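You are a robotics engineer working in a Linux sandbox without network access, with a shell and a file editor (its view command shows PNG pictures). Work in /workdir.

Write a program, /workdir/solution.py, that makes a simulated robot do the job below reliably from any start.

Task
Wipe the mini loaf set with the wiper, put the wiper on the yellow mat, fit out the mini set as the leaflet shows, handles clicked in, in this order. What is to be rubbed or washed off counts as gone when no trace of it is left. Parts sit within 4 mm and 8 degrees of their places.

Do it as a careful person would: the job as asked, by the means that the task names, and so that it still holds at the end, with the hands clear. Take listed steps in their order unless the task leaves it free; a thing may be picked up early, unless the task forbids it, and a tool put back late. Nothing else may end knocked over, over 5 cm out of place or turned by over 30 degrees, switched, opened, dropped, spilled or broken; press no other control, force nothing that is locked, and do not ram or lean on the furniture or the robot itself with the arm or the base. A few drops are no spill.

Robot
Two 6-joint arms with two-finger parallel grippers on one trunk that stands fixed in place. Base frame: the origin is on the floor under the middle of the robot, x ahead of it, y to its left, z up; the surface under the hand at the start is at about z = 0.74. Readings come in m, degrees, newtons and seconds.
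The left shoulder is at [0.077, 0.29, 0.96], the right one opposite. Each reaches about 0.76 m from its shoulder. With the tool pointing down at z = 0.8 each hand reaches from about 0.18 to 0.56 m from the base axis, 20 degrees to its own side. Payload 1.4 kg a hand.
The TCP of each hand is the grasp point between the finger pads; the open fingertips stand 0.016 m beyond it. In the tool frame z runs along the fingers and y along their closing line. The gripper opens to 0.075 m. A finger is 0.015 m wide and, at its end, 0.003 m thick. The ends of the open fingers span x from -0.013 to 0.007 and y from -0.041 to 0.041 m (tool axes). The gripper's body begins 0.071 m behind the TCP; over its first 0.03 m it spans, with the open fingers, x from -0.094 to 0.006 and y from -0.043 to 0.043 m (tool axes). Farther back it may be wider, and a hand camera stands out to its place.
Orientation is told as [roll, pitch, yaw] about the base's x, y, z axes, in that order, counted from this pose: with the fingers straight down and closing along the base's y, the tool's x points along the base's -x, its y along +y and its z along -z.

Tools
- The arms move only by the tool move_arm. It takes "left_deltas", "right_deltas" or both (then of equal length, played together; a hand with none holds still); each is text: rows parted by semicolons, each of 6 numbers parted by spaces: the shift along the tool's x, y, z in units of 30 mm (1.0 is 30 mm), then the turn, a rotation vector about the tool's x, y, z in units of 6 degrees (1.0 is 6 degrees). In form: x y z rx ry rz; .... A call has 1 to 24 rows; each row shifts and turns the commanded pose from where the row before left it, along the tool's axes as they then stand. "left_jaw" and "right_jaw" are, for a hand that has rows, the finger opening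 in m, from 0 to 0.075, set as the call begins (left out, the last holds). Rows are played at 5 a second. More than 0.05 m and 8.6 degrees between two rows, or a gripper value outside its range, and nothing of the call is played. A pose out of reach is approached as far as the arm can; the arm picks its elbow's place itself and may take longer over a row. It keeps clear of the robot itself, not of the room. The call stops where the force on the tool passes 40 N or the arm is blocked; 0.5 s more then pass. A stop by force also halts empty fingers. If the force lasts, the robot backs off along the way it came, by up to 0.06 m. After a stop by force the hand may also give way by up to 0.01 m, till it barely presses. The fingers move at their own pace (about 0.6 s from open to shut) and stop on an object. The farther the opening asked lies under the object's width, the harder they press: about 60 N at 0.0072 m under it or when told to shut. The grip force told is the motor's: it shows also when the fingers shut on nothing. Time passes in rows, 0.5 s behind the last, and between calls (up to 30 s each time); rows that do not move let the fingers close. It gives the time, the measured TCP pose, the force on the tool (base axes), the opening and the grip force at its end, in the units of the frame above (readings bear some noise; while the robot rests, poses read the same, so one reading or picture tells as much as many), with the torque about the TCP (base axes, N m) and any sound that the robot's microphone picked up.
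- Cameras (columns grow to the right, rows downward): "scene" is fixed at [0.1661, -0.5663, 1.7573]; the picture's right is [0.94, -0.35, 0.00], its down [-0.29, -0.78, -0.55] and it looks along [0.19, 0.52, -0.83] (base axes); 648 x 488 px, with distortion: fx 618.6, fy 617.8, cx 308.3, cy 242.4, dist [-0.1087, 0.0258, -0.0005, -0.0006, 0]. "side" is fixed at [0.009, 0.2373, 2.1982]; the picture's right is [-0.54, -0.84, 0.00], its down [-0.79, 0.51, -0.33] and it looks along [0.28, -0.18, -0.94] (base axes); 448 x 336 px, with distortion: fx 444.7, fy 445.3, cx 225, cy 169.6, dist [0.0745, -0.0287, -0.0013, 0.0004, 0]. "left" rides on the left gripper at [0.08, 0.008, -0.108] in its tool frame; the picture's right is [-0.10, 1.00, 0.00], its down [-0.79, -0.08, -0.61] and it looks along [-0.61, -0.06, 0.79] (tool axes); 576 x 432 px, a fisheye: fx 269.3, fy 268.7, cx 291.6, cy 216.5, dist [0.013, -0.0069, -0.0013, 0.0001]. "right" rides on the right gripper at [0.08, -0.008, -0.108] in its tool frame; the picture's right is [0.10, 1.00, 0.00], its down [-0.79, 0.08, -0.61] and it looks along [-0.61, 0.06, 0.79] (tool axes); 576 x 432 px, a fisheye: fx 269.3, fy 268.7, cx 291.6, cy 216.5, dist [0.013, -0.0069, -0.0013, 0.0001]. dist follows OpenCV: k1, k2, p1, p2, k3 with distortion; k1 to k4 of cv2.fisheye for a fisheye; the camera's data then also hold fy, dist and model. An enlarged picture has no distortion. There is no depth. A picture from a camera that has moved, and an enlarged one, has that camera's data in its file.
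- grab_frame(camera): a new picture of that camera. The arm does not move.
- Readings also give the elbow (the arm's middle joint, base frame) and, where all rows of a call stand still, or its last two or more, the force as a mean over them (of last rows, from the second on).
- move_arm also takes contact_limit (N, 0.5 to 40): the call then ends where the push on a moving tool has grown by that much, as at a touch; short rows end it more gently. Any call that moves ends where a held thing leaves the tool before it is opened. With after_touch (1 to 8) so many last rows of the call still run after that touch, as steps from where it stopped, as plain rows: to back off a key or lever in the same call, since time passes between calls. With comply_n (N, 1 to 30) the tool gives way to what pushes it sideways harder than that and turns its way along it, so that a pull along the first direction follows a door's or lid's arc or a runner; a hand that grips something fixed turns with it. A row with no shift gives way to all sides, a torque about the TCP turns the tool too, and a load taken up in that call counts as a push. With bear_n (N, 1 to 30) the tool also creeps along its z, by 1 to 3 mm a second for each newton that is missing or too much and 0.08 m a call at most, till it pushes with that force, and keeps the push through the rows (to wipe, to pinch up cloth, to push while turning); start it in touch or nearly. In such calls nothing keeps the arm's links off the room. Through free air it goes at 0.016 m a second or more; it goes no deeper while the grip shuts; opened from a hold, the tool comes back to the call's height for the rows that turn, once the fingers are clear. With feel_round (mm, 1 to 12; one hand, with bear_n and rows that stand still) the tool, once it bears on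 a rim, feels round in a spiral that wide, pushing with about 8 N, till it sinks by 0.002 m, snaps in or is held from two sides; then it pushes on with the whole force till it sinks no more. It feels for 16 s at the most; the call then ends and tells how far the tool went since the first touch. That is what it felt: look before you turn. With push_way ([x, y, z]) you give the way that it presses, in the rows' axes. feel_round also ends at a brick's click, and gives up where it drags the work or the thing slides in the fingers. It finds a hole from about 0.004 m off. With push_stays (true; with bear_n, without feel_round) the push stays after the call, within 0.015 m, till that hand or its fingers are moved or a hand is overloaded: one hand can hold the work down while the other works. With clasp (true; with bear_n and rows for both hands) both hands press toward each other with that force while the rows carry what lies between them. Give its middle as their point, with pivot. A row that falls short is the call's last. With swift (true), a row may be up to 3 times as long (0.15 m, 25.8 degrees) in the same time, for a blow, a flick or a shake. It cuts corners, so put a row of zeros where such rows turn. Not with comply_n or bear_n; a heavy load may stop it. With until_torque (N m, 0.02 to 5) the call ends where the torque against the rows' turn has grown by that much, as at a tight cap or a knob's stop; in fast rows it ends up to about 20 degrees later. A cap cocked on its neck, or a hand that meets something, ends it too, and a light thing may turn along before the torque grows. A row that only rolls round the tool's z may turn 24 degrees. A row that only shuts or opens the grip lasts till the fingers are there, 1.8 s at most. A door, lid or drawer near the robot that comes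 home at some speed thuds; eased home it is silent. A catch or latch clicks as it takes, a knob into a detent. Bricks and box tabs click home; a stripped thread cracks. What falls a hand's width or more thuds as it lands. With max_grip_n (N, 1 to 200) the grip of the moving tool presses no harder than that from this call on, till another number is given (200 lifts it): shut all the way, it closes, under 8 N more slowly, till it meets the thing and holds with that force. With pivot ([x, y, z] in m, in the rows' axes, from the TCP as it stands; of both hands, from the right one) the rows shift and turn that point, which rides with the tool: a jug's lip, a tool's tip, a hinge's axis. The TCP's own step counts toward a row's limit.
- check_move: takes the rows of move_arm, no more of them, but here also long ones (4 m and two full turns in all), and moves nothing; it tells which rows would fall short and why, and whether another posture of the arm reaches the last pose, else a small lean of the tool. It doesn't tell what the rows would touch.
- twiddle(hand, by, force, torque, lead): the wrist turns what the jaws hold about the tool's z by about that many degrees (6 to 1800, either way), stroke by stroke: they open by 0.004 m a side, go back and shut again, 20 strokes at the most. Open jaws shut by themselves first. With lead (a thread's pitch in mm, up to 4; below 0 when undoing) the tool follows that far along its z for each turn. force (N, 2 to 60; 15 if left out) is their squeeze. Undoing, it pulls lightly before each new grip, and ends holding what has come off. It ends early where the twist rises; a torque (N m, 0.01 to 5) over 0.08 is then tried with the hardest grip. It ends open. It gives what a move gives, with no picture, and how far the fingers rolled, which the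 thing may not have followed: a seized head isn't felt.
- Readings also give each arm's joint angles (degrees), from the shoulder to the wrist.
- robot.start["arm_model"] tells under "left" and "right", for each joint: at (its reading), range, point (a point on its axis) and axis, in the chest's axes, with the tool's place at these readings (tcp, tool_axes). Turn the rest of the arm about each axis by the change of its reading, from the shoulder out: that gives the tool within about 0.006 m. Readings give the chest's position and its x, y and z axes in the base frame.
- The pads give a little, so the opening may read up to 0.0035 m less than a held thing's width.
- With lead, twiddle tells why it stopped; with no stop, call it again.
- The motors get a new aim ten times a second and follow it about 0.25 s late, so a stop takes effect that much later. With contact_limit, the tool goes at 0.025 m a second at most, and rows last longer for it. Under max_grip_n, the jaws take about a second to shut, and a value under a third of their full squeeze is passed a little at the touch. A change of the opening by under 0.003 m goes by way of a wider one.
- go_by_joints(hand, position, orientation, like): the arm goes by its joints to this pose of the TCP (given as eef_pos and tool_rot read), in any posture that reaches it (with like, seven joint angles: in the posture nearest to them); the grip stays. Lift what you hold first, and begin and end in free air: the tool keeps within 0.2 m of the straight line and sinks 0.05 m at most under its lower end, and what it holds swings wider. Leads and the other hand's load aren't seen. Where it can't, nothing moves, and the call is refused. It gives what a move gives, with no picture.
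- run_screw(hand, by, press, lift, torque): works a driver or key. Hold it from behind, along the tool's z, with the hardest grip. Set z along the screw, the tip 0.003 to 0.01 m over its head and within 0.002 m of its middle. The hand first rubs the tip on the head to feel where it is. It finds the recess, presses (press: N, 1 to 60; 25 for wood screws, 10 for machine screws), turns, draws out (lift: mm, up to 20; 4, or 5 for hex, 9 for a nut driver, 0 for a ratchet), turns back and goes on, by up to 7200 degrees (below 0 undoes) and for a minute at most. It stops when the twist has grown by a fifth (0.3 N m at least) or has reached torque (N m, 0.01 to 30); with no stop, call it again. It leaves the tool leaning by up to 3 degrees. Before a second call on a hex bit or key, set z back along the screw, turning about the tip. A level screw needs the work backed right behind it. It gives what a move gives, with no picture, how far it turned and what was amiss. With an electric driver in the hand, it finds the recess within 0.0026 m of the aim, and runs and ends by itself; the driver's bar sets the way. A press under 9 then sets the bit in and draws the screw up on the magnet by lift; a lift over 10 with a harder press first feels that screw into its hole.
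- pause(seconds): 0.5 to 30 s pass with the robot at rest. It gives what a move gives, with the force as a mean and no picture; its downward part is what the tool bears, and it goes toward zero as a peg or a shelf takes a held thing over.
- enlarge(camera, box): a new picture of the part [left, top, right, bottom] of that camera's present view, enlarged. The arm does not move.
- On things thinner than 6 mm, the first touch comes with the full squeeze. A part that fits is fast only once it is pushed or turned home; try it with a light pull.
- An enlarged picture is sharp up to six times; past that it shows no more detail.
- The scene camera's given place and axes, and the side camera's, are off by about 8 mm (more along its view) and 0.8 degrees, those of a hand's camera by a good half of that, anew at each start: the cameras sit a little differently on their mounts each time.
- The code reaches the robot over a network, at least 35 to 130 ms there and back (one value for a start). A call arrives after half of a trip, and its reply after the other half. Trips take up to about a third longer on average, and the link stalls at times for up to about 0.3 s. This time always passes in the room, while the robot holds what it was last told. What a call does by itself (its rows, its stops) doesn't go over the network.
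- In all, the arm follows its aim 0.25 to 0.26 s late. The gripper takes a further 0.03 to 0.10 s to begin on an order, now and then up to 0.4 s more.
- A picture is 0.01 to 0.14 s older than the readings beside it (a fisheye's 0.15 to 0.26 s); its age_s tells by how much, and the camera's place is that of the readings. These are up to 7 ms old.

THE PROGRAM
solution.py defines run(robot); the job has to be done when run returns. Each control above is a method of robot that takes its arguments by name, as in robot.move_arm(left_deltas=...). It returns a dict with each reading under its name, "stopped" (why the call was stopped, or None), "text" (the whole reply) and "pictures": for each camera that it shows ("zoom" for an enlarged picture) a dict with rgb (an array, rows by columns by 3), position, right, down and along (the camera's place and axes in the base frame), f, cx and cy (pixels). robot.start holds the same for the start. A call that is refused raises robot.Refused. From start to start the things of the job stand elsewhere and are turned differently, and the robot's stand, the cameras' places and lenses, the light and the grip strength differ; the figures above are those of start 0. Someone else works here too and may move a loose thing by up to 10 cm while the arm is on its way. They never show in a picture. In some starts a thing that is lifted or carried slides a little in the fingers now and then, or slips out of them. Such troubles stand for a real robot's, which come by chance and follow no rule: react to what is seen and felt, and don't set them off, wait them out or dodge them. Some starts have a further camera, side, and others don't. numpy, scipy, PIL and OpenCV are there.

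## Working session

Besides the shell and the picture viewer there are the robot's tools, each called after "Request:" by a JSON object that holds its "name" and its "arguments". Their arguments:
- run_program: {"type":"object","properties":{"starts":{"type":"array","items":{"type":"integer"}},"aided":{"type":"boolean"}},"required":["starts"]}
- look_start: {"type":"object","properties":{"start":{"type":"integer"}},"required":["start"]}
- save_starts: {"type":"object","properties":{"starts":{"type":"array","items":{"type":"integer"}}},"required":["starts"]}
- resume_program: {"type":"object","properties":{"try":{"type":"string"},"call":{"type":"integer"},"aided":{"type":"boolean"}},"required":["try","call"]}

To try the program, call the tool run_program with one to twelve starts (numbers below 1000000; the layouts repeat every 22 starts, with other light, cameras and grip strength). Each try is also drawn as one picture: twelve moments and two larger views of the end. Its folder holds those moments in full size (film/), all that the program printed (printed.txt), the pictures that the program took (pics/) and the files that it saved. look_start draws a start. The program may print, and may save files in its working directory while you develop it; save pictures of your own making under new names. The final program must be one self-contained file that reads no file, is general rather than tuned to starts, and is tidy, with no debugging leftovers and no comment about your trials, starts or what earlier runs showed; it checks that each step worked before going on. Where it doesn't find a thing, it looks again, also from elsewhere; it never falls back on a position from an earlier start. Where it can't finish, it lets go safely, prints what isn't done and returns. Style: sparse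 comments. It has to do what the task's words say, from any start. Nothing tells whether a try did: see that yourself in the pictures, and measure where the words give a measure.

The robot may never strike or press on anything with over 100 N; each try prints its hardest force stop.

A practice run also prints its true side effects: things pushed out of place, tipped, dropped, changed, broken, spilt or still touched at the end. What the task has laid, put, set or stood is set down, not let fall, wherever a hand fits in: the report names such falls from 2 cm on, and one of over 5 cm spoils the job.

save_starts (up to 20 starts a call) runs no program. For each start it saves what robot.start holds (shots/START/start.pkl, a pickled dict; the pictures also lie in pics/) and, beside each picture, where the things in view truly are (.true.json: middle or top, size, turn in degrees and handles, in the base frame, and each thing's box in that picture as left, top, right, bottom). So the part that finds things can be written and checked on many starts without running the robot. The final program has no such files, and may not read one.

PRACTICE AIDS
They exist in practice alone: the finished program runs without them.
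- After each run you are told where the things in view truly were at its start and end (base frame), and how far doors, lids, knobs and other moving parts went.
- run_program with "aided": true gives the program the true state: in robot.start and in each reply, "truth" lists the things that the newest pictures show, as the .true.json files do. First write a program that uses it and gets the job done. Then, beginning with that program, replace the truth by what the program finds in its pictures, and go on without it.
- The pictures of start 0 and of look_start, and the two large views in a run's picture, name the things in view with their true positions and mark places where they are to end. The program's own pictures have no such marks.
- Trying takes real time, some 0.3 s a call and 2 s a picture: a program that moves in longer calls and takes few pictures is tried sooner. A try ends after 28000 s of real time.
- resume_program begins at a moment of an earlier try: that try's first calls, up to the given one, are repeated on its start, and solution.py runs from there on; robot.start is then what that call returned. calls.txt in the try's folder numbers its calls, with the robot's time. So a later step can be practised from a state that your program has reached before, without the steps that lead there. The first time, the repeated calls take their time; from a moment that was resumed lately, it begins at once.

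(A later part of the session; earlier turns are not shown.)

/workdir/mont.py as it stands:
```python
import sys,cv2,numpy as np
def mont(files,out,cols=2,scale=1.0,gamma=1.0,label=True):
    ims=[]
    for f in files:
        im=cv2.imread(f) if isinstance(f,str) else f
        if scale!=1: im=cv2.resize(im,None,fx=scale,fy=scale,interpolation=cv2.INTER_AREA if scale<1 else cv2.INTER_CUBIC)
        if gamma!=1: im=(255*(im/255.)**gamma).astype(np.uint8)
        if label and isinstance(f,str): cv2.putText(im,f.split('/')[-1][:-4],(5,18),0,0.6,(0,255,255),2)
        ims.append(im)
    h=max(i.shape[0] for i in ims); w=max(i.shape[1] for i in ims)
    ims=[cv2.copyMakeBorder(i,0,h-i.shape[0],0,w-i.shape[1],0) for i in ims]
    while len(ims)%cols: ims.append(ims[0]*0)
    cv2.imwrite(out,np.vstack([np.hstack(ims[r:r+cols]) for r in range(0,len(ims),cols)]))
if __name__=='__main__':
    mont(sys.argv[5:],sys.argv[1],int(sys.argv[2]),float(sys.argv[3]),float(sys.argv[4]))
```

```bash
cd /workdir && cat src/i_wipe.py src/j_job.py
```

```text
# ---------------------------------------------------------------- wiping

TINS = (PITCH, 0.0, -PITCH)
ACROSS = [1, 0, -1, 0, 1, 0, -1]
LANES = [(1, 0), (0, 0), (-1, 0), (-1, 1), (0, 1), *[(1, j) for j in ACROSS], (0, -1), *[(-1, -j) for j in ACROSS], (0, 0)]
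CLOTH_OPENING, CLOTH_WIDTH = 0.06, 0.002
SET_PLAY = spread([1.2, 1.2, 0], [0, 0, 0.3])


def blots(rgb):
    """How much darker each cell of a tin's floor is than its surroundings, less the shading along the walls."""
    light = cv2.GaussianBlur(np.log(rgb.astype(np.float32).mean(2) + 10), (0, 0), 1.4)
    for size in ((1, 41), (41, 1)):
        light = light - ndimage.median_filter(light, size, mode='mirror')
    return -light


class Wiper(Hands):

    def strokes(self, arm, tin):
        """Tool poses with the fingertips on the middle, the sides and the corners of a tin's floor, and their cost."""
        yaw, lean, roll, share = grid((-20, -10, 0, 10, 20), np.arange(0, 37, 4), np.arange(-18, 19, 3), (1, 0.88, 0.75))
        room, poses, total = self.room(), {}, 0.0
        for i, j in set(LANES):
            x, y = 60 * i * share, 18 * j * share
            T = self.set.pose @ tips(x, tin + y, TIN_Z + 7, yaw, lean, roll)
            cost = (room.strain(arm, T, 0.003, -3) + 40 * (1 - share) + (yaw / 15) ** 2
                    + ((lean - 18 - 15 * i) / 10) ** 2 + ((roll - 9 * j) / 8) ** 2)
            best = cost.argmin()
            poses[i, j], total = raised(T[best], -7), total + cost[best]
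        return poses, total

    def reaching(self, arm, middle, height):
        """The best pose with the open fingertips at a height and near a point, and its cost."""
        shifts = np.array([0, -12, 12, -24, 24, -38, 38])
        x, y, yaw, lean = grid(shifts, shifts, np.arange(-90, 91, 15), (8, 18, 28, 36, 43, 49))
        T, room = tips(middle[0] / MM + x, middle[1] / MM + y, TABLE / MM + height, yaw, lean), self.room(self.mat)
        cost = sum(room.strain(arm, raised(T, z), CLOTH_OPENING) for z in (6, 60)) / 2
        cost += (yaw / 45) ** 2 + ((lean - 15) / 20) ** 2 + np.hypot(x, y) / 8
        return cost.min(), T[cost.argmin()]

    def find_cloth(self):
        for view, _ in self.lookouts():
            cells = self.cloth_cells(view)
            if cells is not None:
                return cells
        raise Stuck('the wiper is nowhere to be seen')

    def take_cloth(self, arm, cells):
        """Pinches the cloth up by its middle; False where that fails or is too far for this arm."""
        for _ in range(3):
            cost, pose = self.reaching(arm, cells.mean(0), 4)
            note('pinch', arm.name, cost, cells.mean(0) * 1000, len(cells), pose[:3, 3] * 1000, yaw_of(pose @ HALF_TURN), 180 - tilt_of(pose))  # dev
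            if not np.isfinite(cost):
                return False
            self.travel(arm, raised(pose, 75), 0.075)
            view = self.picture(arm)
            self.see(view, self.set)
            near = self.cloth_cells(view)
            note('cloth near', None if near is None else (near.mean(0) * 1000, len(near)), view=view)  # dev
            if near is None:
                return False
            if norm(near.mean(0) - cells.mean(0)) < 0.025:
                arm.line(raised(pose, 10), jaw=CLOTH_OPENING)
                arm.line(raised(pose, -8), step=6, free=False)
                arm.send([arm.command] * 4, 0)
                arm.line(raised(pose, 30), raised(pose, 110))
                note('pinched', arm.width)  # dev
                arm.grip_width, arm.heard = CLOTH_WIDTH, ''
                self.put(self.cloth, np.eye(4), ON_TABLE, arm)
                self.check(arm)
                return True
            cells = near
        return False

    def lay_cloth(self, arm, shift=(0, 0, 0)):
        """Lays the cloth on the mat, as near to a point shifted from its middle as the arm gets."""
        pose = self.reaching(arm, self.mat.pose[:3, 3] + shift, 16)[1]
        note('lay', arm.name, pose[:3, 3] * 1000, yaw_of(pose @ HALF_TURN), 180 - tilt_of(pose))  # dev
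        self.travel(arm, raised(pose, 90))
        arm.line(pose)
        self.check(arm)
        arm.send([arm.command] * 3, CLOTH_OPENING)
        self.lose(self.cloth)
        arm.line(raised(pose, 80), jaw=0.075)

    def move_cloth(self, cells, shift=(0, 0, 0)):
        """Takes the cloth to the mat with the arm that does it best."""
        arm = min(self.arms, key=lambda arm: self.reaching(arm, cells.mean(0), 4)[0] + min(20, self.reaching(arm, self.mat.pose[:3, 3], 16)[0]))
        try:
            if self.take_cloth(arm, cells):
                self.lay_cloth(arm, shift)
        except Astray:
            self.drop(self.cloth)

    def scrub(self, arm, tin):
        poses = self.strokes(arm, tin)[0]
        self.travel(arm, raised(poses[0, 0], 115))
        arm.line(raised(poses[0, 0], 4))
        for way in (1, -1):
            self.check(arm)
            goals = [raised(offset(*self.set.pose[:3, :2] @ [12 * i, 14 * j * way]) @ poses[i, j * way], -9) for i, j in LANES]
            arm.line(*goals, step=14, free=False)
            note('wiped', arm.force, arm.width)  # dev
            self.doubt(self.set, SET_PLAY)
        self.check(arm)
        arm.line(raised(poses[0, 0], 30), raised(poses[0, 0], 125))

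    def scrub_all(self, tins):
        """Each tin is scrubbed by the arm that reaches it best; the right one leaves the cloth where the left gets it."""
        arms = {tin: min(self.arms, key=lambda arm: self.strokes(arm, tin)[1]) for tin in tins}
        note('wipers', [arm.name for arm in arms.values()])  # dev
        handover = (-0.025, 0.04, 0) if self.mat.pose[1, 3] < -0.24 else (0, 0, 0)
        for _ in range(8):
            arm, cells = self.right if self.right in arms.values() else self.left, self.find_cloth()
            if self.reaching(arm, cells.mean(0), 4)[0] > 14 and self.share_on_mat(cells) < 0.5:
                self.move_cloth(cells, handover)
                continue
            try:
                if self.take_cloth(arm, cells):
                    for tin in [tin for tin in arms if arms[tin] is arm]:
                        self.scrub(arm, tin)
                        del arms[tin]
                    self.lay_cloth(arm, handover if arms else (0, 0, 0))
                elif arm is self.left:
                    self.move_cloth(self.find_cloth(), handover)
            except Astray:
                self.drop(self.cloth)
                checkpoint(self, 'cloth astray')  # dev
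            if not arms:
                return
        raise Stuck('the wiper cannot be held')

    def share_on_mat(self, cells):
        return (np.abs(apply(inv(self.mat.pose), cells)[:, :2]) < self.mat.shape.halves[0, :2]).all(1).mean()

    def stow_cloth(self):
        for needed in (0.92, 0.92, 0.8, 0.7, 0.6):
            cells = self.find_cloth()
            note('on mat', self.share_on_mat(cells), cells.mean(0) * 1000, len(cells))  # dev
            if self.share_on_mat(cells) > needed:
                return
            self.move_cloth(cells)
        raise Stuck('the wiper does not stay on the mat')

    def stained(self, tin):
        def floor(inset, cell):
            area = np.array([inset - TIN_X, TIN_X - inset, tin + inset - TIN_Y, tin + TIN_Y - inset])
            return apply(self.set.pose, level_grid(area * MM, TIN_Z * MM, cell * MM))

        for arm in self.overlooks(floor(1, 10.7).reshape(-1, 3), 2):
            view = self.picture(arm)
            self.see_fingers(view)
            self.see(view, self.set)
            view = self.picture(arm, floor(0, 5).reshape(-1, 3))
            self.see(view, self.set)
            dark = blots(view.colours(apply(inv(arm.camera), floor(5, 0.5)))[0])
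            cv2.imwrite('tin%03d_%d.png' % (DEV['calls'], tin), view.colours(apply(inv(arm.camera), floor(-5, 0.5)))[0][::-1, :, ::-1])  # dev
            note('stain', tin, '%.3f' % dark.max(), (dark > 0.02).sum(), (dark > 0.03).sum())  # dev
            if (dark > 0.03).sum() < 25:
                return False
        return True

    def wipe(self):
        dirty = TINS
        for _ in range(3):
            self.scrub_all(dirty)
            self.stow_cloth()
            dirty = [tin for tin in dirty if self.stained(tin)]
            if not dirty:
                return
        print('Dark traces still show in %d of the tins after three wipes.' % len(dirty))


# ---------------------------------------------------------------- fitting out

FLOOR_Z, LID_Z, NOSE = TIN_Z + 6, 50.0, 84.5
RACK_DEPTH, SLOT_DEPTH, SOCKET_DEPTH = 14.0, 17.8, 22.0
CREEP = 0.7  # the fingertips creep outward as they press down
IN_SET = spread([1.2, 1.2, 0.7], [0.8, 0.8, 1.2])
IN_SLOT = spread([0.8, 0.8, 0.4], [0.4, 4, 1.2])


def both_ways(T):
    return np.array([T, T @ HALF_TURN])


def rises(*mm):
    return offset(z=np.array(mm))


class Job(Wiper):

    def survey(self):
        things = [self.set, *self.floors, self.rack, *self.lids]
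        self.rack.shape = loaded_rack_shape()
        if not self.find(things):
            missing = {thing.name for thing in things if thing.place is None} or {'mat'}
            raise Stuck('not found: ' + ', '.join(missing))
        # what a far camera has shown is only a first idea
        for thing in things:
            self.doubt(thing, spread([12, 12, 0], [0, 0, 2.5]) if thing is self.set else spread([4, 4, 0], [0, 0, 1]))
        for floor in self.floors:
            if Room([self.mat], 0).clearance(floor.points()) < 6:
                self.doubt(floor, spread([1, 1, 2], [2.5, 1.5, 0]))
        for arm in self.arms:
            middle = self.set.pose[1, 3] / 2
            for x, y, z, yaw, lean, jaw in ((0.4, 0.12, 0.92, -15, 10, 0.075), (0.48, 0.04, 0.88, -80, 25, 0.03)):
                self.travel(arm, tool([x, middle + y * arm.side, z], yaw * arm.side, lean), jaw)
                view = self.picture(arm)
                self.see_fingers(view)
                for thing in things:
                    if view.in_sight(apply(inv(arm.camera), thing.points())).mean() > 0.4:
                        self.see(view, thing)
        self.rack.shape = RACK.shape
        for thing, place in zip(self.dividers + self.handles, np.r_[SLOTS, HOLES]):
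            self.put(thing, place, IN_SLOT if thing.kind is DIVIDER else spread([0.6, 0.6, 0.3], [3, 0.3, 1]), self.rack)
        corners = [apply(thing.pose, thing.shape.corners()).reshape(-1, 3) for thing in (self.mat, *things[1:])]
        self.bounds = ConvexHull(np.concatenate(corners)[:, :2]).equations

    def lower(self, route, *heights, x=0.0, y=0.0):
        for z in heights:
            route.arm.line(route.at(x, y, z), step=9)
            note('lower', route.thing.name, z, route.miss(), route.arm.force)  # dev
            self.check(route.arm)

    def press(self, route, z, x=0.0, y=0.0, newtons=0.0):
        """Aims below what the thing may meet, and tells how high it stays."""
        route.arm.line(route.at(x, y, z), step=5, free=False, force=-newtons * UP)
        note('press', route.thing.name, z, newtons, route.miss(), route.arm.force)  # dev
        self.check(route.arm)
        return route.miss()[2]

    def enter(self, route):
        """Brings a divider into its slot or a handle into its sockets, trying round the place until it goes in."""
        arm, thing, depth = route.arm, route.thing, route.place.depth
        shifts = [(0, 0), (0, 0), (1.6, 0), (-1.6, 0), (0, 2), (0, -2), (3, 0), (-3, 0)]
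        self.carry(route, route.at(z=depth + (35 if thing.kind is DIVIDER else 25)))
        for x, y in shifts:
            if thing.kind is DIVIDER:
                self.lower(route, depth + 15, x=x, y=y)
            arm.reach(route.at(x, y, depth + 8), 1.5, 2)
            self.check(arm)
            self.doubt_grip(thing, 0.7)
            view = self.picture(arm, np.r_[thing.points(), thing.points() - 0.014 * UP])
            self.see(view, thing)
            self.see(view, route.place.holder)
            self.lower(route, depth + 4, depth + 1.5, x=x, y=y)
            if self.press(route, depth - 12, x, y) < depth - 5:
                self.press(route, -2, x / 2, y / 2)
                return True
        return False

    def set_down(self, route):
        """Puts a thing on the table, into a tin, a slot or the rack; False where it is still held."""
        if route.place.depth:
            if not self.enter(route):
                return False
        else:
            self.carry(route, route.at(z=62 if route.place.holder else 25))
            self.lower(route, *(25, 8) if route.place.holder else (6,), x=-CREEP)
            self.press(route, -4, -CREEP)
        self.release(route, IN_SLOT if route.place.depth else IN_SET if route.place.holder else ON_TABLE)
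        return True

    def put_back(self, route):
        place = Place(None, route.source[None])
        for seat in self.free_seats(route.thing.kind):
            if gap(seat.origin @ seat.poses[0], route.source)[0] < 5:
                place = seat
        route.place, route.end = place, route.start
        route.pose = min(place.poses, key=lambda pose: gap(place.origin @ pose, route.source)[1])
        if not self.set_down(route):
            self.release(route, IN_SLOT)

    def slide_lid(self, route):
        """Hooks the lid's nose, which has no lips, over the rim from one side, and pushes the lid home from there."""
        arm, lid = route.arm, route.thing

        def nose(x, y, z, dip=2.0, roll=0.0):
            slant = turn('x', roll) @ turn('y', dip)
            return route.place.origin @ route.pose @ offset(x, y, z, slant) @ offset(-NOSE) @ inv(lid.place)

        def nose_at():
            self.check(arm)
            note('nose', mmdeg(inv(route.place.origin @ route.pose) @ lid.pose @ offset(NOSE)), arm.force)  # dev
            return apply(inv(route.place.origin @ route.pose) @ lid.pose, [NOSE * MM, 0, 0]) / MM

        def hook(x, side):
            arm.line(nose(x, 3.5 * side, 22, roll=-5 * side))
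            arm.reach(nose(x, 3.5 * side, 14, roll=-5 * side), 2)
            nose_at()  # dev
            arm.line(nose(x, 3.5 * side, 0, roll=-5 * side), step=4, free=False)
            nose_at()  # dev
            arm.line(nose(x, -6 * side, -1, roll=-5 * side), nose(x, -4 * side, -4), nose(x, 0, -5), step=3, free=False)
            self.look_held(arm)
            if abs(nose_at()[2]) < 3.5:
                arm.line(nose(-55, 0, -5, 1.5), nose(-40, 0, -4, 1), step=6, free=False)
                if nose_at()[0] > -52:
                    return True
            arm.line(nose(x - 8, 0, 0), nose(x - 8, 0, 18), step=6, free=False)
            self.look_held(arm)
            return False

        if not route.engaged():
            self.carry(route, nose(-74, 0, 24))
            if not any(hook(x, side) for x, side in ((-74, 1), (-74, -1), (-76, 1), (-71, -1), (-72, 1))):
                return False
        ahead = nose_at()[0]
        way = [nose(x, 0, z, dip) for x, z, dip in ((-20, -3, 0.5), (30, -2, 0)) if x > ahead]
        arm.line(*way, nose(NOSE + 8, 0, 0, 0), step=10, free=False)
        for beyond in (16, 26):
            if nose_at()[0] < NOSE - 1.5:
                arm.line(nose(NOSE + beyond, 0, 0, 0), step=6, free=False)
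        self.release(route, IN_SET)
        self.doubt(self.set, SET_PLAY)
        return True

    def click_handle(self, route):
        arm = route.arm
        if not route.engaged() and not self.enter(route):
            return False
        for newtons in (3, 6, 9, 13, 18, 24):
            if 'snap' in arm.heard or self.press(route, -2, newtons=newtons) < -12:
                break
        if 'snap' not in arm.heard and route.miss()[2] < -12:
            arm.line(arm.pose, free=False)
            return False
        self.release(route, IN_SET)
        # one that stays put under the hardest push without a sound had clicked in before
        route.thing.clicked = arm.heard.rfind('snap') >= arm.heard.rfind('pop')
        return True

    def choose(self, things, goal):
        routes = [self.plan(thing, goal) for thing in things]
        route = min(routes, key=lambda route: route.cost)
        if route.cost > 6 and not (route.arm and route.engaged()):
            routes = [self.plan(thing, goal, self.stands(thing)) for thing in things]
            route = min(routes, key=lambda route: route.cost)
        note_route(route, routes, goal)  # dev
        return route

    def fit(self, things, goal, insert):
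        """Brings one of the things to the goal and sees to it that it sits there."""
        for attempt in range(14):
            things = [thing for thing in things if not thing.done]
            for thing in things:
                if goal.holds(thing) and (thing.clicked or thing.kind is not HANDLE):
                    note('SITS', thing.name, min((mmdeg(inv(goal.origin @ T) @ thing.pose) for T in goal.poses), key=norm))  # dev
                    thing.done = True
                    return
            try:
                route = self.choose(things, goal)
                if route.cost > 14 and route.thing.kind is LID:
                    if self.drag(min(things, key=lambda lid: lid.pose[0, 3]), min(9 + 4 * attempt, 20)):
                        continue
                if not route.arm:
                    break
                if self.grasp(route):
                    self.route = route; checkpoint(self, 'grasped')  # dev
                    things = [route.thing]
                    if not (insert if route.place is goal else self.set_down)(route):
                        self.put_back(route)
                    self.inspect(route.arm, route.thing)
            except Astray as astray:
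                self.recover(astray.thing)
        raise Stuck('a %s does not go to its place' % things[0].name)

    def fit_all(self, things, goals, spare, insert):
        self.seats[things[0].kind] = goals + spare
        for goal in goals:
            if not any(thing.done and goal.holds(thing) for thing in things):
                self.fit(things, goal, insert)

    def fit_floors(self):
        tilts = np.array([0, -3, 3, -6, 6])
        slants = offset(z=70 * np.sin(np.radians(np.abs(tilts))), R=turn('y', tilts))
        tins = [Place(self.set, both_ways(offset(0, tin, TIN_Z)), rises(0, 25, 62), slants) for tin in TINS]
        self.fit_all(self.floors, tins, [], self.set_down)

    def fit_dividers(self):
        floors = sorted((floor.place for floor in self.floors), key=lambda T: -T[1, 3])
        slots = [Place(self.set, both_ways(flat(*T[:2, 3], yaw_of(T), FLOOR_Z * MM)), rises(0, 22, 53), SLANTS, SLOT_DEPTH) for T in floors]
        rack = [Place(self.rack, both_ways(T), LIFT, SLANTS, RACK_DEPTH) for T in SLOTS]
        self.fit_all(self.dividers, slots, rack, self.set_down)

    def fit_lids(self):
        way = offset(np.array([0, 0, -85, -154]), 0, np.array([48, 0, 0, 25]))
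        self.fit_all(self.lids, [Place(self.set, offset(0, tin, LID_Z)[None], way) for tin in TINS], [], self.slide_lid)

    def fit_handles(self):
        ends = [Place(self.set, both_ways(offset(0, y, SOCKET_Z - SOCKET_DEPTH)), rises(0, 22, 48), depth=SOCKET_DEPTH)
                for y in (SOCKET_Y, -SOCKET_Y)]
        rack = [Place(self.rack, both_ways(T), depth=RACK_DEPTH) for T in HOLES]
        self.fit_all(self.handles, ends, rack, self.click_handle)

    def review(self):
        """Looks at what shows of the finished work, and mends what has come out of place."""
        shown = sorted(self.lids + self.handles, key=lambda thing: thing.pose[1, 3])
        for unseen in (shown[:3], shown[3:]):
            for thing in unseen:
                self.doubt(thing, IN_SET)
            for arm in self.overlooks(np.concatenate([thing.points() for thing in unseen]), 2, *unseen):
                view = self.picture(arm)
                self.see(view, self.set)
                unseen = [thing for thing in unseen if not self.see(view, thing)]
                if not unseen:
                    break
            for thing in unseen:
                self.recover(thing)
        for thing in shown:
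            thing.done = any(seat.holder is self.set and seat.holds(thing) for seat in self.seats[thing.kind])
        note('REVIEW', [thing.done for thing in self.lids + self.handles])  # dev
        self.fit_lids()
        self.fit_handles()
        self.stow_cloth()

    def withdraw(self):
        for arm in self.arms:
            if arm.held:
                arm.jaws(0.075)
                self.drop(arm.held)
        self.park(*self.arms)
```

```bash
cd /workdir && cat src/z_dev.py && cat w/r1.py w/r2.py w/sab.py && cat fake.py && cat w/cases.py
```

```text
# ---------------------------------------------------------------- development only
import pickle, time, os, sys
np.set_printoptions(precision=2, suppress=True, linewidth=170)
DEV = dict(calls=0, n=0, clock=0.0)
LOG = open('log.txt', 'a') if not os.environ.get('OFFLINE') else sys.stdout


def mmdeg(T):
    v = untwist(T)
    return np.r_[v[:3] * 1000, np.degrees(v[3:])]


def note(*a, view=None, items=()):
    if view is not None:
        DEV['n'] += 1
        im = (255 * (view.rgb[:, :, ::-1] / 255.) ** 0.7).astype(np.uint8)
        k = 2 if view.fisheye else 1
        im = cv2.resize(im, None, fx=k, fy=k, interpolation=cv2.INTER_CUBIC)
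        for shape, T, cover in items:
            uv, n, J, seen = view.samples(shape, T, cover)
            for p in ((uv[seen] + 0.5) * k - 0.5):
                cv2.circle(im, (int(p[0] * 8), int(p[1] * 8)), 8, (0, 0, 255), -1, cv2.LINE_AA, 3)
        cv2.imwrite('v%03d_%d.jpg' % (DEV['calls'], DEV['n']), im)
        a = a + ('[v%03d_%d]' % (DEV['calls'], DEV['n']),)
    print('%d %.0fs' % (DEV['calls'], DEV['clock']), *a, file=LOG, flush=True)


class Counted:
    def __init__(self, robot):
        self.inner, self.start, self.Refused = robot, robot.start, robot.Refused
        self.truth = robot.start.get('truth')

    def __getattr__(self, name):
        if name.startswith('__'):

        def call(**kw):
            DEV['calls'] += 1
            r = getattr(self.inner, name)(**kw)
            DEV['clock'] = r.get('clock', DEV['clock'])
            self.truth = r.get('truth') or self.truth
            extra = [l for l in r['text'].split('\n') if l and not l.startswith(('clock', 'left_', 'right_', 'chest', 'left joints', 'right joints'))]
            if extra and name not in ('grab_frame', 'enlarge'):
                note('TEXT', extra)
            return r
        return call


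def freeze(obj):
    """Plain data for the program's objects, so that a later version of the classes can take them up."""
    import io
    class P(pickle.Pickler):
        def persistent_id(self, o):
            if isinstance(o, Counted):
                return 'robot'
            if isinstance(o, Kind) and o.name != 'mat':
                return 'class ' + [k for k, v in globals().items() if v is o][0]
            if isinstance(o, type) and globals().get(o.__name__) is o and o.__module__ == Shape.__module__:
                return 'class ' + o.__name__
    f = io.BytesIO()
    P(f, 2).dump(obj)
    return f.getvalue()


def checkpoint(obj, tag=''):
    if os.environ.get('OFFLINE'):
        return
    for a in obj.arms + obj.fixed:
        a.lens.grad = a.lens.maps = a.lens.rgb = None
        a.lens.c = {k: v for k, v in a.lens.c.items() if k != 'rgb'}
    open('ck%d.pkl' % DEV['calls'], 'wb').write(freeze((obj, dict(DEV))))
    note('CHECKPOINT', tag)


def restore(robot, path):
    class U(pickle.Unpickler):
        def persistent_load(self, pid):
            return robot if pid == 'robot' else globals()[pid[6:]]
    obj, dev = U(open('/workdir/runs/' + path, 'rb')).load()
    DEV.update(dev)
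    for thing in obj.things:
        thing.shape = thing.kind.shape
    return obj


def snap(cell, tag, points=None, eye=None):
    v = cell.picture(eye or cell.fixed[0], points)
    note('snap', tag, view=v)
    return v


def cube(p, r):
    return np.array(p) + r * np.array([[a, b, c] for a in (-1, 1) for b in (-1, 1) for c in (-1, 1)])


MOVES = []


def log_move(arm, path, way, free):
    c = joint_angles(inv(arm.shoulder) @ arm.command)[0]
    MOVES.append((DEV['calls'], arm.side, len(path), free, arm.meant, path[-1], way, arm.bias, c, arm.q, np.r_[arm.force, arm.torque]))


def note_fit(cell, view, thing, shape, prior, fit, cover, good):
    if fit.count:
        sd = np.sqrt(np.diag(fit.cov))
        note('see' if good else 'NOSEE', view.eye.name, 'w' if view.fisheye else 'z', thing.name, 's %.2f t %.2f n %d off %.1f' % (fit.score, fit.tab, fit.count, fit.off),
             mmdeg(inv(prior) @ fit.T).round(1), view=view, items=[(shape, fit.T, cover)])


def note_route(route, routes, goal):
    if route.arm is None:
        return note('ROUTE none')
    G = route.grip
    note('ROUTE', route.thing.name, route.arm.name, [round(float(r.cost), 1) for r in routes], 'direct' if route.place is goal else 'stand', 'from', route.thing.pose[:3, 3] * 1000, round(yaw_of(route.thing.pose)),
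         'tip', apply(G, [0, 0, 0.016]) * 1000, 'dir', G[:3, 2], 'slant', round(tilt_of(route.start)), round(tilt_of(route.end)), 'to', route.pose[:3, 3] * 1000, round(yaw_of(route.pose)))


def note_truth(cell):
    names = {'loaf set': 'mini loaf set', 'false floor': 'pierced false floor', 'lid': 'mini sliding lid', 'divider': 'tin divider', 'handle': 'carrying handle', 'mat': 'yellow mat'}
    for thing in cell.known():
        ts = [t for t in (cell.robot.truth or []) if t['name'] == names.get(thing.name)]
        if ts:
            t = min(ts, key=lambda t: norm(np.array(t.get('centre', t.get('top')))[:2] - thing.pose[:2, 3]))
            note('truth', thing.name, (thing.pose[:2, 3] - np.array(t.get('centre', t.get('top')))[:2]) * 1000, round(wrap(yaw_of(thing.pose) - t['yaw'] - 90, 360 if thing.name == 'lid' else 180), 1))


def staged(robot, stages, resume=None):
    import traceback
    robot = Counted(robot)
    job = restore(robot, resume) if resume else Job(robot)
    for stage in stages:
        try:
            t = time.time()
            (getattr(job, stage) if isinstance(stage, str) else lambda: stage(job))()
            checkpoint(job, stage)
        except Exception as e:
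            traceback.print_exc(file=LOG)
            note('FAILED', stage, repr(e))
            checkpoint(job, 'failed')
            if any(a.held for a in job.arms) or stage == 'survey':
                break
    pickle.dump(MOVES, open('moves.pkl', 'wb'))
    print('END', stage)


def which(robot):
    for i in range(22):
        s = pickle.load(open('/workdir/shots/%d/start.pkl' % i, 'rb'))
        if np.allclose(s['pictures']['scene']['position'], robot.start['pictures']['scene']['position'], atol=1e-4):
            return i


def run(robot):
    staged(robot, ['survey', 'wipe', 'fit_floors', 'fit_dividers', 'fit_lids', 'fit_handles', 'review', 'withdraw', lambda job: snap(job, 'end', job.set.points())])


def run(robot):
    seed = seed_of(robot)
    staged(robot, ['survey', lambda job: sabotage(job, {'false floor': 0.7, 'divider': 0.55, 'lid': 0.7, 'handle': 0.7}, seed), 'fit_floors', 'fit_dividers', 'fit_lids', 'fit_handles', 'withdraw'])


def truth_of(robot, name):
    names = {'false floor': 'pierced false floor', 'lid': 'mini sliding lid', 'divider': 'tin divider', 'handle': 'carrying handle'}
    return [(np.array(t['centre']) * 1000, t['yaw'], t['tilt']) for t in (robot.truth or []) if t['name'] == names.get(name)]


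def sabotage(job, chances, seed, rows=None):
    """Test only: opens the fingers once at some row of a carry."""
    rng, play, state = np.random.default_rng(seed), Arm.play, dict(held=None, left=None)
    rows = rows or {'false floor': 26, 'divider': 32, 'lid': 34, 'handle': 28, 'wiper': 60}

    def new_play(arm, path, free=True, **options):
        t = arm.held
        if t is not None and state['held'] is not t:
            state['left'] = int(rng.integers(1, rows[t.name])) if rng.random() < chances.get(t.name, 0) and not getattr(t, 'dropped', 0) else None
        if t is not None or not any(a.held for a in job.arms):
            state['held'] = t
        if t is not None and state['left'] is not None:
            k = state['left']
            state['left'] -= len(path)
            if state['left'] < 0:
                state['left'], t.dropped = None, 1
                if k:
                    play(arm, path[:k], False, **options)
                note('SABOTAGE', t.name, mmdeg(inv(flat(0, 0)) @ t.pose))
                arm.jaws(arm.grip_width + (0.03 if t.name == 'wiper' else 0.008))
                arm.jaws(0)
                arm.heard += 'left the tool'
                return False
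        return play(arm, path, free, **options)
    Arm.play = new_play
    recover, fit = Job.recover, Job.fit

    def new_recover(self, thing):
        try:
            recover(self, thing)
        finally:
            note('TRUTH', thing.name, 'mine', None if thing.place is None else apply(thing.pose, [0, 0, {'divider': 0.02, 'handle': 0.034, 'lid': 0.015}.get(thing.name, 0.012)]) * 1000,
                 None if thing.place is None else round(tilt_of(thing.pose)), truth_of(self.robot, thing.name))

    def new_fit(self, things, goal, insert):
        try:
            fit(self, things, goal, insert)
        except Stuck as e:
            note('FAILED', e)
            for t in things:
                if getattr(t, 'dropped', 0) and not t.done and not getattr(t, 'given_up', 0):
                    t.given_up = 1
            goal.failed = 1
    plan = Job.plan
    Job.plan = lambda self, thing, *a: Route(np.inf, self.set) if getattr(thing, 'given_up', 0) or thing.place is None else plan(self, thing, *a)
    Job.recover, Job.fit = new_recover, new_fit


def seed_of(robot):
    return int(abs(robot.start['pictures']['scene']['position'][0]) * 1e6)
from dev import *
class Fake:
    class Refused(Exception): pass
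    def __init__(s,i):
        s.start=pickle.load(open(f'/workdir/shots/{i}/start.pkl','rb'))
        s.T={n:frame(s.start[n+'_eef_pos'],Rotation.from_euler('xyz',s.start[n+'_tool_rot'],degrees=True).as_matrix()@DOWN) for n in ('left','right')}
        s.w={'left':0.075,'right':0.075}; s.clock=0; s.thick=lambda n:0.002
    def reply(s,**k):
        r=dict(text='clock snap',stopped=None,clock=s.clock,pictures={})
        for n in s.T:
            r[n+'_eef_pos']=s.T[n][:3,3]; r[n+'_tool_rot']=Rotation.from_matrix(s.T[n][:3,:3]@DOWN).as_euler('xyz',degrees=True)
            r[n+'_gripper_width']=s.w[n]; r[n+'_wrist_force']=r[n+'_torque']=[0,0,0]
        r.update(k); return r
    def move_arm(s,**k):
        for n in s.T:
            if n+'_deltas' in k:
                rows=np.array([r.split() for r in k[n+'_deltas'].split(';')],float); assert len(rows)<=24
                for r in rows:
                    assert norm(r[:3])*0.03<=0.05 and norm(r[3:])*6<=8.6,r
                    s.T[n]=s.T[n]@twist(r*np.repeat([0.03,np.radians(6)],3))
                s.clock+=0.2*len(rows)+0.6
                if n+'_jaw' in k: s.w[n]=k[n+'_jaw'] or s.thick(n)
        return s.reply()
    def go_by_joints(s,**k): return s.reply()
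    def pause(s,seconds): s.clock+=seconds; return s.reply()
    def grab_frame(s,camera): return s.reply(pictures={camera:s.start['pictures'][camera]})
    def enlarge(s,camera,box):
        v=View(s.start['pictures'][camera]); c=v.c
        mid=np.array([box[0]+box[2],box[1]+box[3]])/2; h=(box[2]-box[0])/2; k=288/h
        z=dict(c); z.pop('dist',None); z.pop('model',None); z['f']=z['fy']=c['f']*k; z['cx']=288+(c['cx']-mid[0])*k; z['cy']=288+(c['cy']-mid[1])*k
        u,w=np.meshgrid(np.arange(576)+.5,np.arange(576)+.5)
        z['rgb']=v.colours(np.dstack([(u-z['cx'])/z['f'],(w-z['cy'])/z['f'],np.ones_like(u)]))[0]
        return s.reply(pictures={'zoom':z})
def ideal(i):
    """A job whose things stand at the truth and whose looks always succeed."""
    r=Fake(i); job=Job(Counted(r))
    P=lambda t:np.array(t.get('centre',t.get('top')))
    def T(t): return flat(*P(t)[:2],t['yaw']+90)
    job.put(job.set,T(named(i,'loaf set')[0]),ON_TABLE); sy=job.set.pose[1,3]
    job.put(job.rack,flat(0.56,sy-0.234),ON_TABLE)
    for th,t in zip(job.floors,named(i,'floor')): job.put(th,T(t),ON_TABLE)
    for th,t in zip(job.lids,named(i,'lid')): job.put(th,T(t),ON_TABLE)
    for thing, place in zip(job.dividers + job.handles, np.r_[SLOTS, HOLES]): job.put(thing,place,ON_TABLE,job.rack)
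    job.mat=Thing(Kind('mat',block_shape(105,95,0,4))); job.put(job.mat,flat(0.385,sy-0.278),ON_TABLE)
    corners = np.concatenate([apply(thing.pose, thing.shape.corners()).reshape(-1, 3) for thing in (job.mat, job.rack,*job.floors,*job.lids)])
    job.bounds = ConvexHull(corners[:, :2]).equations
    job.look=lambda *a:True; job.see=lambda *a:True; job.see_fingers=lambda *a:True
    job.press=lambda route,z,x=0,y=0,newtons=0: (route.arm.line(route.at(x,y,max(z,0))),max(z,0))[1]
    job.cloth_cells=lambda *a:np.array([[0.385,sy-0.278,0.75]])
    def thick(n):
        a=job.left if n=='left' else job.right
        f=sys._getframe()
        while f and 'grips' not in f.f_locals: f=f.f_back
        return f.f_locals['grips'].width if f else 0.003
    r.thick=thick
    job.stained=lambda tin: [job.overlooks(apply(job.set.pose,level_grid(np.array([-70,70,tin-27,tin+27])*MM,TIN_Z*MM,0.0107)).reshape(-1,3)).__next__(),False][1]
    job.slide_lid=lambda route:(job.carry(route,route.at(-154,0,24)),route.arm.line(route.at()),job.release(route,IN_SET),True)[3]
    return job
from fake import *
import re
s0=pickle.load(open('/workdir/shots/0/start.pkl','rb'))
MOUNT={n:inv(frame(s0[n+'_eef_pos'],Rotation.from_euler('xyz',s0[n+'_tool_rot'],degrees=True).as_matrix()@DOWN))@View(s0['pictures'][n]).told for n in ('left','right')}
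CENTRE={'divider':0.02,'handle':0.034,'lid':0.015,'false floor':0.012}
def cases(runs=(22,)):
    out=[]
    for run in runs:
      for f in sorted(glob.glob(f'/workdir/runs/{run:03d}_start*/log.txt')):
        s=int(f.split('start')[1].split('/')[0]); ck=None
        for l in open(f):
            if 'CHECKPOINT astray' in l: ck=int(l.split()[0])
            if ' TRUTH ' in l and ck:
                name=re.search(r'TRUTH (.*) mine',l).group(1)
                l2=re.sub(r'array\(|\)|\s\s+',' ',l)
                ts=[(np.array([float(x) for x in a.split(',')]),float(y),float(t)) for a,y,t in re.findall(r'\[([-\d., ]+)\] *, ([-\d.]+), (\d+)',l2)]
                out.append((run,s,ck,int(l.split()[0]),name,ts)); ck=None
    return out
def setup(case,most=3):
    run,s,ck,end,name,ts=case
    job=restore(Counted(Fake(s%22)),f'{run:03d}_start{s}/ck{ck}.pkl')
    calls=[l.split() for l in open(f'/workdir/runs/{run:03d}_start{s}/calls.txt')]
    lost=[t for t in job.things if t.place is None and t.name==name]
    views=[]
    import io
    for c in calls[ck:end]:
        if c[3]=='grab_frame' and len(views)<most:
            v=shot(run,s,int(c[0]))
            if not v.fisheye: break
            arm=min(job.arms,key=lambda a:-joint_angles(inv(a.shoulder)@v.told@inv(MOUNT[a.name]))[1] if v.c.get('camera',a.name)==a.name else 1e9)
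            k=sum(1 for d in calls[:int(c[0])] if d[3] in('grab_frame','enlarge'))
            fs=[x for x in sorted(glob.glob(f'/workdir/runs/{run:03d}_start{s}/pics/*.png'),key=lambda x:int(os.path.basename(x).split('_')[0])) if not os.path.basename(x).startswith('000')]
            arm=job.left if 'left' in fs[k-1] else job.right
            if views and norm(views[-1].told[:3,3]-v.told[:3,3])<0.002: continue
            arm.q=joint_angles(inv(arm.shoulder)@v.told@inv(MOUNT[arm.name]))[0]; arm.width=0.075
            job.belief.loosen(arm.slots[21:],arm.DRIFT,0); arm.errors[21:]=0
            v.eye,v.cover=arm,arm.faces()
            job.see(v,job.set); v.camera=arm.camera; views.append(v)
    others=[apply(t.pose,[0,0,CENTRE[name]])*1000 for t in job.known() if t.name==name]
    ts=[t for t in ts if all(norm(t[0]-o)>14 for o in others)]
    true=min(ts,key=lambda t:norm(t[0][:2]-job.last[:2,3]*1000)) if ts else None
    return job,lost[-1],views,true
def quiet():
    g=Job.fit.__globals__; g['note']=lambda *a,**k:None; g['note_fit']=lambda *a:None
```

```bash
cd /workdir && cat dev.py; cat w/r3.py; ls runs | tail -70 | tr '\n' ' '; nproc; free -g
```

```text
import os; os.environ['OFFLINE']='1'
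import json,glob,cv2,numpy as np,pickle,sys,os,time
for _f in sorted(glob.glob('/workdir/src/[a-z]_*.py')): exec(compile(open(_f).read(),_f,'exec'))
from mont import mont
np.set_printoptions(precision=2,suppress=True,linewidth=170)
def load(path):
    path=path.replace('.png','')
    c=json.load(open(path+'.json'))
    for k in ('position','right','down','along','dist'):
        if k in c: c[k]=np.array(c[k],float)
    c['rgb']=cv2.imread(path+'.png')[:,:,::-1].copy()
    return c
def pic(run,n,start='*'):
    return load(glob.glob(f'/workdir/runs/{run:03d}_start{start}/pics/{n:03d}_*.png')[0])
def truth(i):
    th={}
    for f in glob.glob(f'/workdir/shots/{i%22}/pics/*.true.json'):
        for x in json.load(open(f))['things']:
            th[(x['name'],tuple(x.get('centre',x.get('top'))))]=x
    return [th[k] for k in sorted(th)]
def named(i,name): return [t for t in truth(i) if name in t['name']]
def overlay(view,items,scale=2,gamma=0.7,crop=None):
    im=cv2.resize(view.rgb[:,:,::-1],None,fx=scale,fy=scale,interpolation=cv2.INTER_CUBIC)
    im=(255*(im/255.)**gamma).astype(np.uint8)
    for it in items:
        shape,T,col=it[:3]
        uv,n,J,seen=view.samples(shape,T,it[3] if len(it)>3 else NO_FACES)
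        for p in ((uv[seen]+0.5)*scale-0.5): cv2.circle(im,(int(p[0]*8),int(p[1]*8)),8,col,-1,cv2.LINE_AA,3)
    if crop: im=im[crop[1]*scale:crop[3]*scale,crop[0]*scale:crop[2]*scale].copy()
    return im
def rect(v,origin,ax,ay,w,h,res=0.0002,grid=0.01,gamma=0.75):
    u=np.arange(-w/2,w/2,res); vv=np.arange(-h/2,h/2,res)
    P=np.array(origin)+u[None,:,None]*np.array(ax)-vv[:,None,None]*np.array(ay)
    uv=v.project(apply(inv(v.pose),P)).astype(np.float32)
    im=cv2.remap(v.rgb[:,:,::-1],uv[...,0],uv[...,1],cv2.INTER_CUBIC)
    im=(255*(im/255.)**gamma).astype(np.uint8)
    for k in range(-30,31):
        x=int(round((k*grid+w/2)/res)); y=int(round((-k*grid+h/2)/res))
        cv2.putText(im,str(round(k*grid*1000)),(x-5,12),0,0.4,(0,255,255)); cv2.putText(im,str(round(k*grid*1000)),(2,y+4),0,0.4,(0,255,255))
        for j in range(-30,31):
            cv2.circle(im,(x,int(round((-j*grid+h/2)/res))),1,(0,0,255),-1)
    return im
def mmdeg(T):
    v=untwist(T); return np.r_[v[:3]*1000,np.degrees(v[3:])]
def shot(run,start,call):
    d=f'/workdir/runs/{run:03d}_start{start}'
    calls=[l.split() for l in open(d+'/calls.txt')]
    k=sum(1 for c in calls[:call] if c[3] in('grab_frame','enlarge'))
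    f=[x for x in sorted(glob.glob(d+'/pics/*.png'),key=lambda x:int(os.path.basename(x).split('_')[0])) if not os.path.basename(x).startswith('000')]
    return View(load(f[k-1]))


def stress(job):
    for d in job.dividers:
        d.done = True
    end = Place(job.set, both_ways(offset(0, SOCKET_Y, SOCKET_Z - SOCKET_DEPTH)), rises(0, 22, 48), depth=SOCKET_DEPTH)
    job.seats[HANDLE] = [Place(job.rack, both_ways(T), depth=RACK_DEPTH) for T in HOLES]
    for i in range(9):
        route = job.choose(job.handles, end)
        arm = route.arm
        try:
            if job.grasp(route):
                start = arm.placed(arm.meant)
                for z, step in ((22, 8), (50, 15)):
                    arm.line(raised(start, z), step=step)
                    note('LIFT', z, arm.width, arm.force, mmdeg(inv(raised(start, z)) @ arm.pose))
                    job.check(arm)
                job.put_back(route)
        except Astray as a:
            snap(job, 'astray', cube(job.rack.pose[:3, 3] + [0, -0.1, 0], 0.1))
            job.recover(a.thing)


def run(robot):
    staged(robot, ['survey', stress, 'withdraw'])
017_start6 017_start7 018_start11 018_start2 018_start3 018_start4 018_start6 018_start7 019_start2 020_start0 020_start1 020_start10 020_start12 020_start13 020_start15 020_start16 020_start19 020_start20 020_start5 020_start8 020_start9 021_start22 021_start23 021_start25 021_start27 021_start30 021_start31 021_start32 021_start34 021_start35 021_start38 021_start41 021_start42 022_start23 022_start24 022_start26 022_start28 022_start29 022_start33 022_start35 022_start36 022_start37 022_start39 022_start40 022_start43 023_start44 023_start45 023_start46 023_start47 023_start48 023_start49 023_start50 023_start51 023_start52 023_start53 023_start54 023_start55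 024_start48 025_start48 026_start48 027_start53 027_start54 028_start45 028_start47 028_start50 028_start51 028_start52 028_start53 028_start54 028_start55 2
               total        used        free      shared  buff/cache   available
Mem:               3           0           3           0           0           3
Swap:              0           0           0
```

```bash
cd /workdir && for s in 45 47 50 51 52 53 54 55; do echo "== $s"; grep -E "LIFT 22|ROUTE|grip at" runs/028_start$s/log.txt | awk '{ if ($3=="ROUTE") {i=index($0,"dir"); d=substr($0,i,30); a=$5} else if ($3=="LIFT") {$1="";$2="";print a, d, $0} }' | cut -c1-150; done
```

```text
== 45
right direct from [ 567.86 -282.31     LIFT 22 0.0137 [ 1.1 0.2 -2.7] [-0.39 0.32 0.16 0.04 -0.1 -0.49]
right direct from [ 567.84 -282.37     LIFT 22 0.0137 [ 0.8 -0.4 -1.3] [ 2.32 -2.62 0.48 0.27 0.4 0.2 ]
right direct from [ 568.09 -282.43     LIFT 22 0.0137 [-0.7 -0.1 -0.7] [ 1. -1.76 1.01 0.14 0.06 -0.32]
right direct from [ 568.2  -282.6      LIFT 22 0.0137 [-1.3 -0.5 -1.4] [ 1.56 -3.34 1.44 0.26 0.16 0.12]
right direct from [ 568.23 -282.85     LIFT 22 0.0137 [-0.8 0.4 -0.8] [ 0.81 -3.77 1.2 0.19 -0.07 0.04]
right direct from [ 568.27 -282.9      LIFT 22 0.0141 [ 2.2 -0.6 -2. ] [ 0.89 -2.46 0.96 0.13 -0.16 0.06]
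right direct from [ 568.25 -282.89     LIFT 22 0.0135 [ 0.7 0.3 -0.8] [ 0.92 -1.24 0.05 0.34 -0.36 0.08]
right direct from [ 568.25 -282.87     LIFT 22 0.0139 [ 0.3 -0.1 -1. ] [ 0.52 -1.3 2.76 0.04 0.19 -0.03]
right direct from [ 568.23 -283.01     LIFT 22 0.0138 [ 2.4 -0.8 -1.5] [ 1.08 -0.62 0.57 0.24 0.1 0.22]
== 47
right direct from [ 559.57 -281.81     LIFT 22 0.0139 [ 0.8 -0.5 -1.3] [ 1.47 -1.37 0.18 0.09 -0.17 -0.01]
right direct from [ 559.59 -282.43     LIFT 22 0.014 [-0.7 -0.8 -0.1] [ 1.22 -0.99 0.16 0.16 0.13 -0.06]
right direct from [ 562.37 -281.63     LIFT 22 0.0135 [ 2. -1.2 -2.3] [-0.55 -2.32 0.53 0.27 -0.19 -0.1 ]
right direct from [ 561.15 -282.22     LIFT 22 0.0142 [ 0.8 0. -0.5] [ 1.08 -1.28 0.5 0.02 0.07 0.27]
right direct from [ 561.71 -284.23     LIFT 22 0.0138 [ 2.5 -0.5 -1.8] [ 0.06 0.96 -0.02 0.05 -0.07 -0.14]
right direct from [ 560.78 -282.36     LIFT 22 0.0137 [ 0.8 0. -1.6] [-0.51 -0.71 0.87 0.11 -0.16 -0.21]
== 50
left direct from [ 563.15 -197.08     LIFT 22 0.0136 [ 6.8 -6.4 -7.3] [ 4.01 13.64 6.26 -0.25 -0.47 0.07]
left direct from [ 564.73 -198.2      LIFT 22 0.0133 [-4.3 4. 0.3] [ 4.27 6.45 3.14 -0.65 0.36 0.1 ]
left direct from [ 572.71 -203.5      LIFT 22 0.0136 [ 1.3 -1.4 -2.3] [ 0.22 0.78 0.33 -0.16 0.04 -0.01]
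left direct from [ 570.81 -201.22     LIFT 22 0.0139 [ 0.6 0.2 -1. ] [ 2.11 2.17 1.06 -0.32 0.34 -0.09]
left direct from [ 562.57 -239.04     LIFT 22 0.0137 [ 2.4 -2.2 -2.7] [ 2.61 4.29 3.08 0.24 -0.04 -0.4 ]
left direct from [ 562.57 -238.93     LIFT 22 0.0137 [ 2.9 -4. -2.6] [ 5. 10.06 2.75 -1.22 0.21 0.01]
left direct from [ 562.64 -238.94     LIFT 22 0.0138 [ 8. -8. -6.5] [ 6.32 15.29 6.56 -0.34 -0.23 -0.18]
== 51
right direct from [ 555.52 -280.89     LIFT 22 0.0138 [ 2.7 -1.7 -2.7] [-0.19 -0.32 0.21 0.16 0.23 -0.17]
right direct from [ 555.16 -281.06     LIFT 22 0.0138 [-0.2 0.8 -0.5] [ 0.91 -1.17 0.61 0.26 0.04 -0.15]
right direct from [ 555.36 -281.05     LIFT 22 0.0138 [-0.6 1.2 -0.1] [-1.08 -0.07 -0.04 0.03 -0.09 -0.33]
right direct from [ 555.47 -280.99     LIFT 22 0.014 [ 0.6 1. -1.9] [ 1.13 -1.48 0.78 0.31 -0.02 -0.21]
right direct from [ 556.86 -281.6      LIFT 22 0.014 [ 0.5 -0.2 -0.5] [-1.62 -0.63 -0.45 0.19 -0.21 -0.25]
right direct from [ 555.77 -280.93     LIFT 22 0.014 [ 2.4 -1.4 -1.8] [-0.24 -0.41 0.81 0.29 0.19 -0.2 ]
right direct from [ 555.74 -280.99     LIFT 22 0.0135 [ 0.3 0.7 -2. ] [ 1.61 -0.36 0.24 0.02 -0.06 0.02]
right direct from [ 555.72 -281.08     LIFT 22 0.0139 [-1.6 0.8 -0.8] [ 1.36 -0.9 1.08 -0.2 0.23 0.04]
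== 52
right direct from [ 561.16 -288.07     LIFT 22 0.0141 [-1.1 -0.5 -1.3] [ 2.08 -0.65 1.18 0.32 -0.26 -0.03]
right direct from [ 559.35 -288.05     LIFT 22 0.0138 [-1.6 -0.1 -1. ] [ 2.92 -1.26 0.32 0.15 0.19 0.1 ]
right direct from [ 559.65 -287.92     LIFT 22 0.0139 [-1.5 0.2 -0.4] [ 1.69 -0.93 1.3 0.1 0.22 -0.04]
right direct from [ 559.7  -287.98     LIFT 22 0.0136 [-1.3 -0.1 0.1] [-0.23 -0.66 0.09 0.35 -0.21 -0.14]
right direct from [ 559.71 -287.96     LIFT 22 0.0139 [-0.4 -0.3 -2.1] [ 0.54 -0.36 0.01 0.12 0.04 -0.06]
right direct from [ 558.15 -245.63     LIFT 22 0.0139 [ 0.7 0.4 -1.9] [2.21 0.22 0.39 0.37 0.23 0.19]
right direct from [ 558.26 -245.94     LIFT 22 0.0142 [-0.5 -1. -1.3] [0.99 0.16 0.11 0.14 0.3 0.19]
right direct from [ 558.29 -245.87     LIFT 22 0.014 [ 1.4 0.1 -0.1] [-0.99 -0.92 0.75 -0.21 -0.36 -0.28]
right direct from [ 558.31 -245.85     LIFT 22 0.014 [ 0.8 0.2 -1.2] [ 1.05 -0.56 1.13 -0.15 -0.15 -0.14]
== 53
left direct from [ 560.77 -193.2      LIFT 22 0.0139 [-0.4 0.9 -1.2] [ 0.62 2.06 0.38 -0.2 0.03 -0.01]
left direct from [ 560.03 -192.93     LIFT 22 0.0141 [ 4.4 -3.7 -1.9] [ 1.03 -0.41 1.21 -0.04 0.02 -0.31]
left direct from [ 559.39 -192.1      LIFT 22 0.0135 [ 6.4 -5.3 -1.7] [ 1.07 2.7 -0.2 -0.58 0.27 -0.11]
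left direct from [ 558.77 -193.38     LIFT 22 0.014 [ 4.4 -3.8 -2.6] [ 2.78 1.01 0.63 -0.47 0.33 0.02]
left direct from [ 559.25 -196.66     LIFT 22 0.0135 [ 1.6 -1.4 -1. ] [ 1.15 1.31 0.66 -0.23 0.11 -0.1 ]
left direct from [ 557.74 -195.07     LIFT 22 0.0141 [ 4.2 -4.8 -2.8] [ 2.94 5.28 3.72 -0.29 0.57 -0.07]
left direct from [ 557.75 -195.04     LIFT 22 0.0138 [-3.3 2.9 -1.3] [ 3.02 4.16 1.85 -0.76 0.54 -0.16]
== 54
right direct from [ 566.47 -278.04     LIFT 22 0.0137 [ 0.5 0.2 -1.5] [ 1.88 -1.59 1.48 0.3 0.09 0.09]
right direct from [ 566.89 -278.28     LIFT 22 0.0138 [-0.5 0.6 -1. ] [ 0.18 -2.52 1.22 0. 0.02 0. ]
right direct from [ 567.05 -278.27     LIFT 22 0.0138 [-0.4 0.3 -1.3] [ 1.02 -2.73 0.74 0.22 0.12 0.19]
right direct from [ 571.12 -274.51     LIFT 22 0.014 [-1.1 0.9 -0.9] [-1.05 -2.14 0.44 -0.11 -0.31 0.08]
right direct from [ 567.45 -235.46     LIFT 22 0.0148 [-0.1 0.2 -2.1] [ 0.58 -0.93 0.65 0.14 -0.09 0.16]
right direct from [ 567.49 -235.55     LIFT 22 0.0133 [ 0.4 0.1 -1.3] [ 1.17 -0.87 1.51 0.35 0.16 -0.12]
right direct from [ 567.44 -235.6      LIFT 22 0.0149 [ 1.7 -0.6 -2.5] [ 0.32 -0.24 0.56 -0.03 -0.1 -0.39]
== 55
left direct from [ 567.67 -142.02     LIFT 22 0.0135 [-3.7 3.3 -0.2] [ 1.59 1.4 1.53 -0.38 0.21 -0.14]
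left direct from [ 568.61 -143.33     LIFT 22 0.0135 [-1. 1.2 -0.8] [ 1.43 -0.44 1.49 0. 0.09 -0.05]
left direct from [ 568.76 -143.3      LIFT 22 0.0137 [-3.9 2.7 -0.5] [ 5.81 5.03 3.25 -0.67 0.72 -0.17]
left direct from [ 567.63 -141.79     LIFT 22 0.0135 [-1.4 0.3 -1.8] [ 2.12 3.1 3.13 -0.27 0.11 0.09]
left direct from [ 568.01 -143.21     LIFT 22 0.0138 [ 4.2 -3.3 -0.6] [ 1.29 -0.99 0.18 0.08 -0.01 -0.07]
left direct from [ 567.88 -141.78     LIFT 22 0.014 [-3.5 3. -1.5] [ 3.39 3.02 2.04 -0.54 0.4 -0.18]
```

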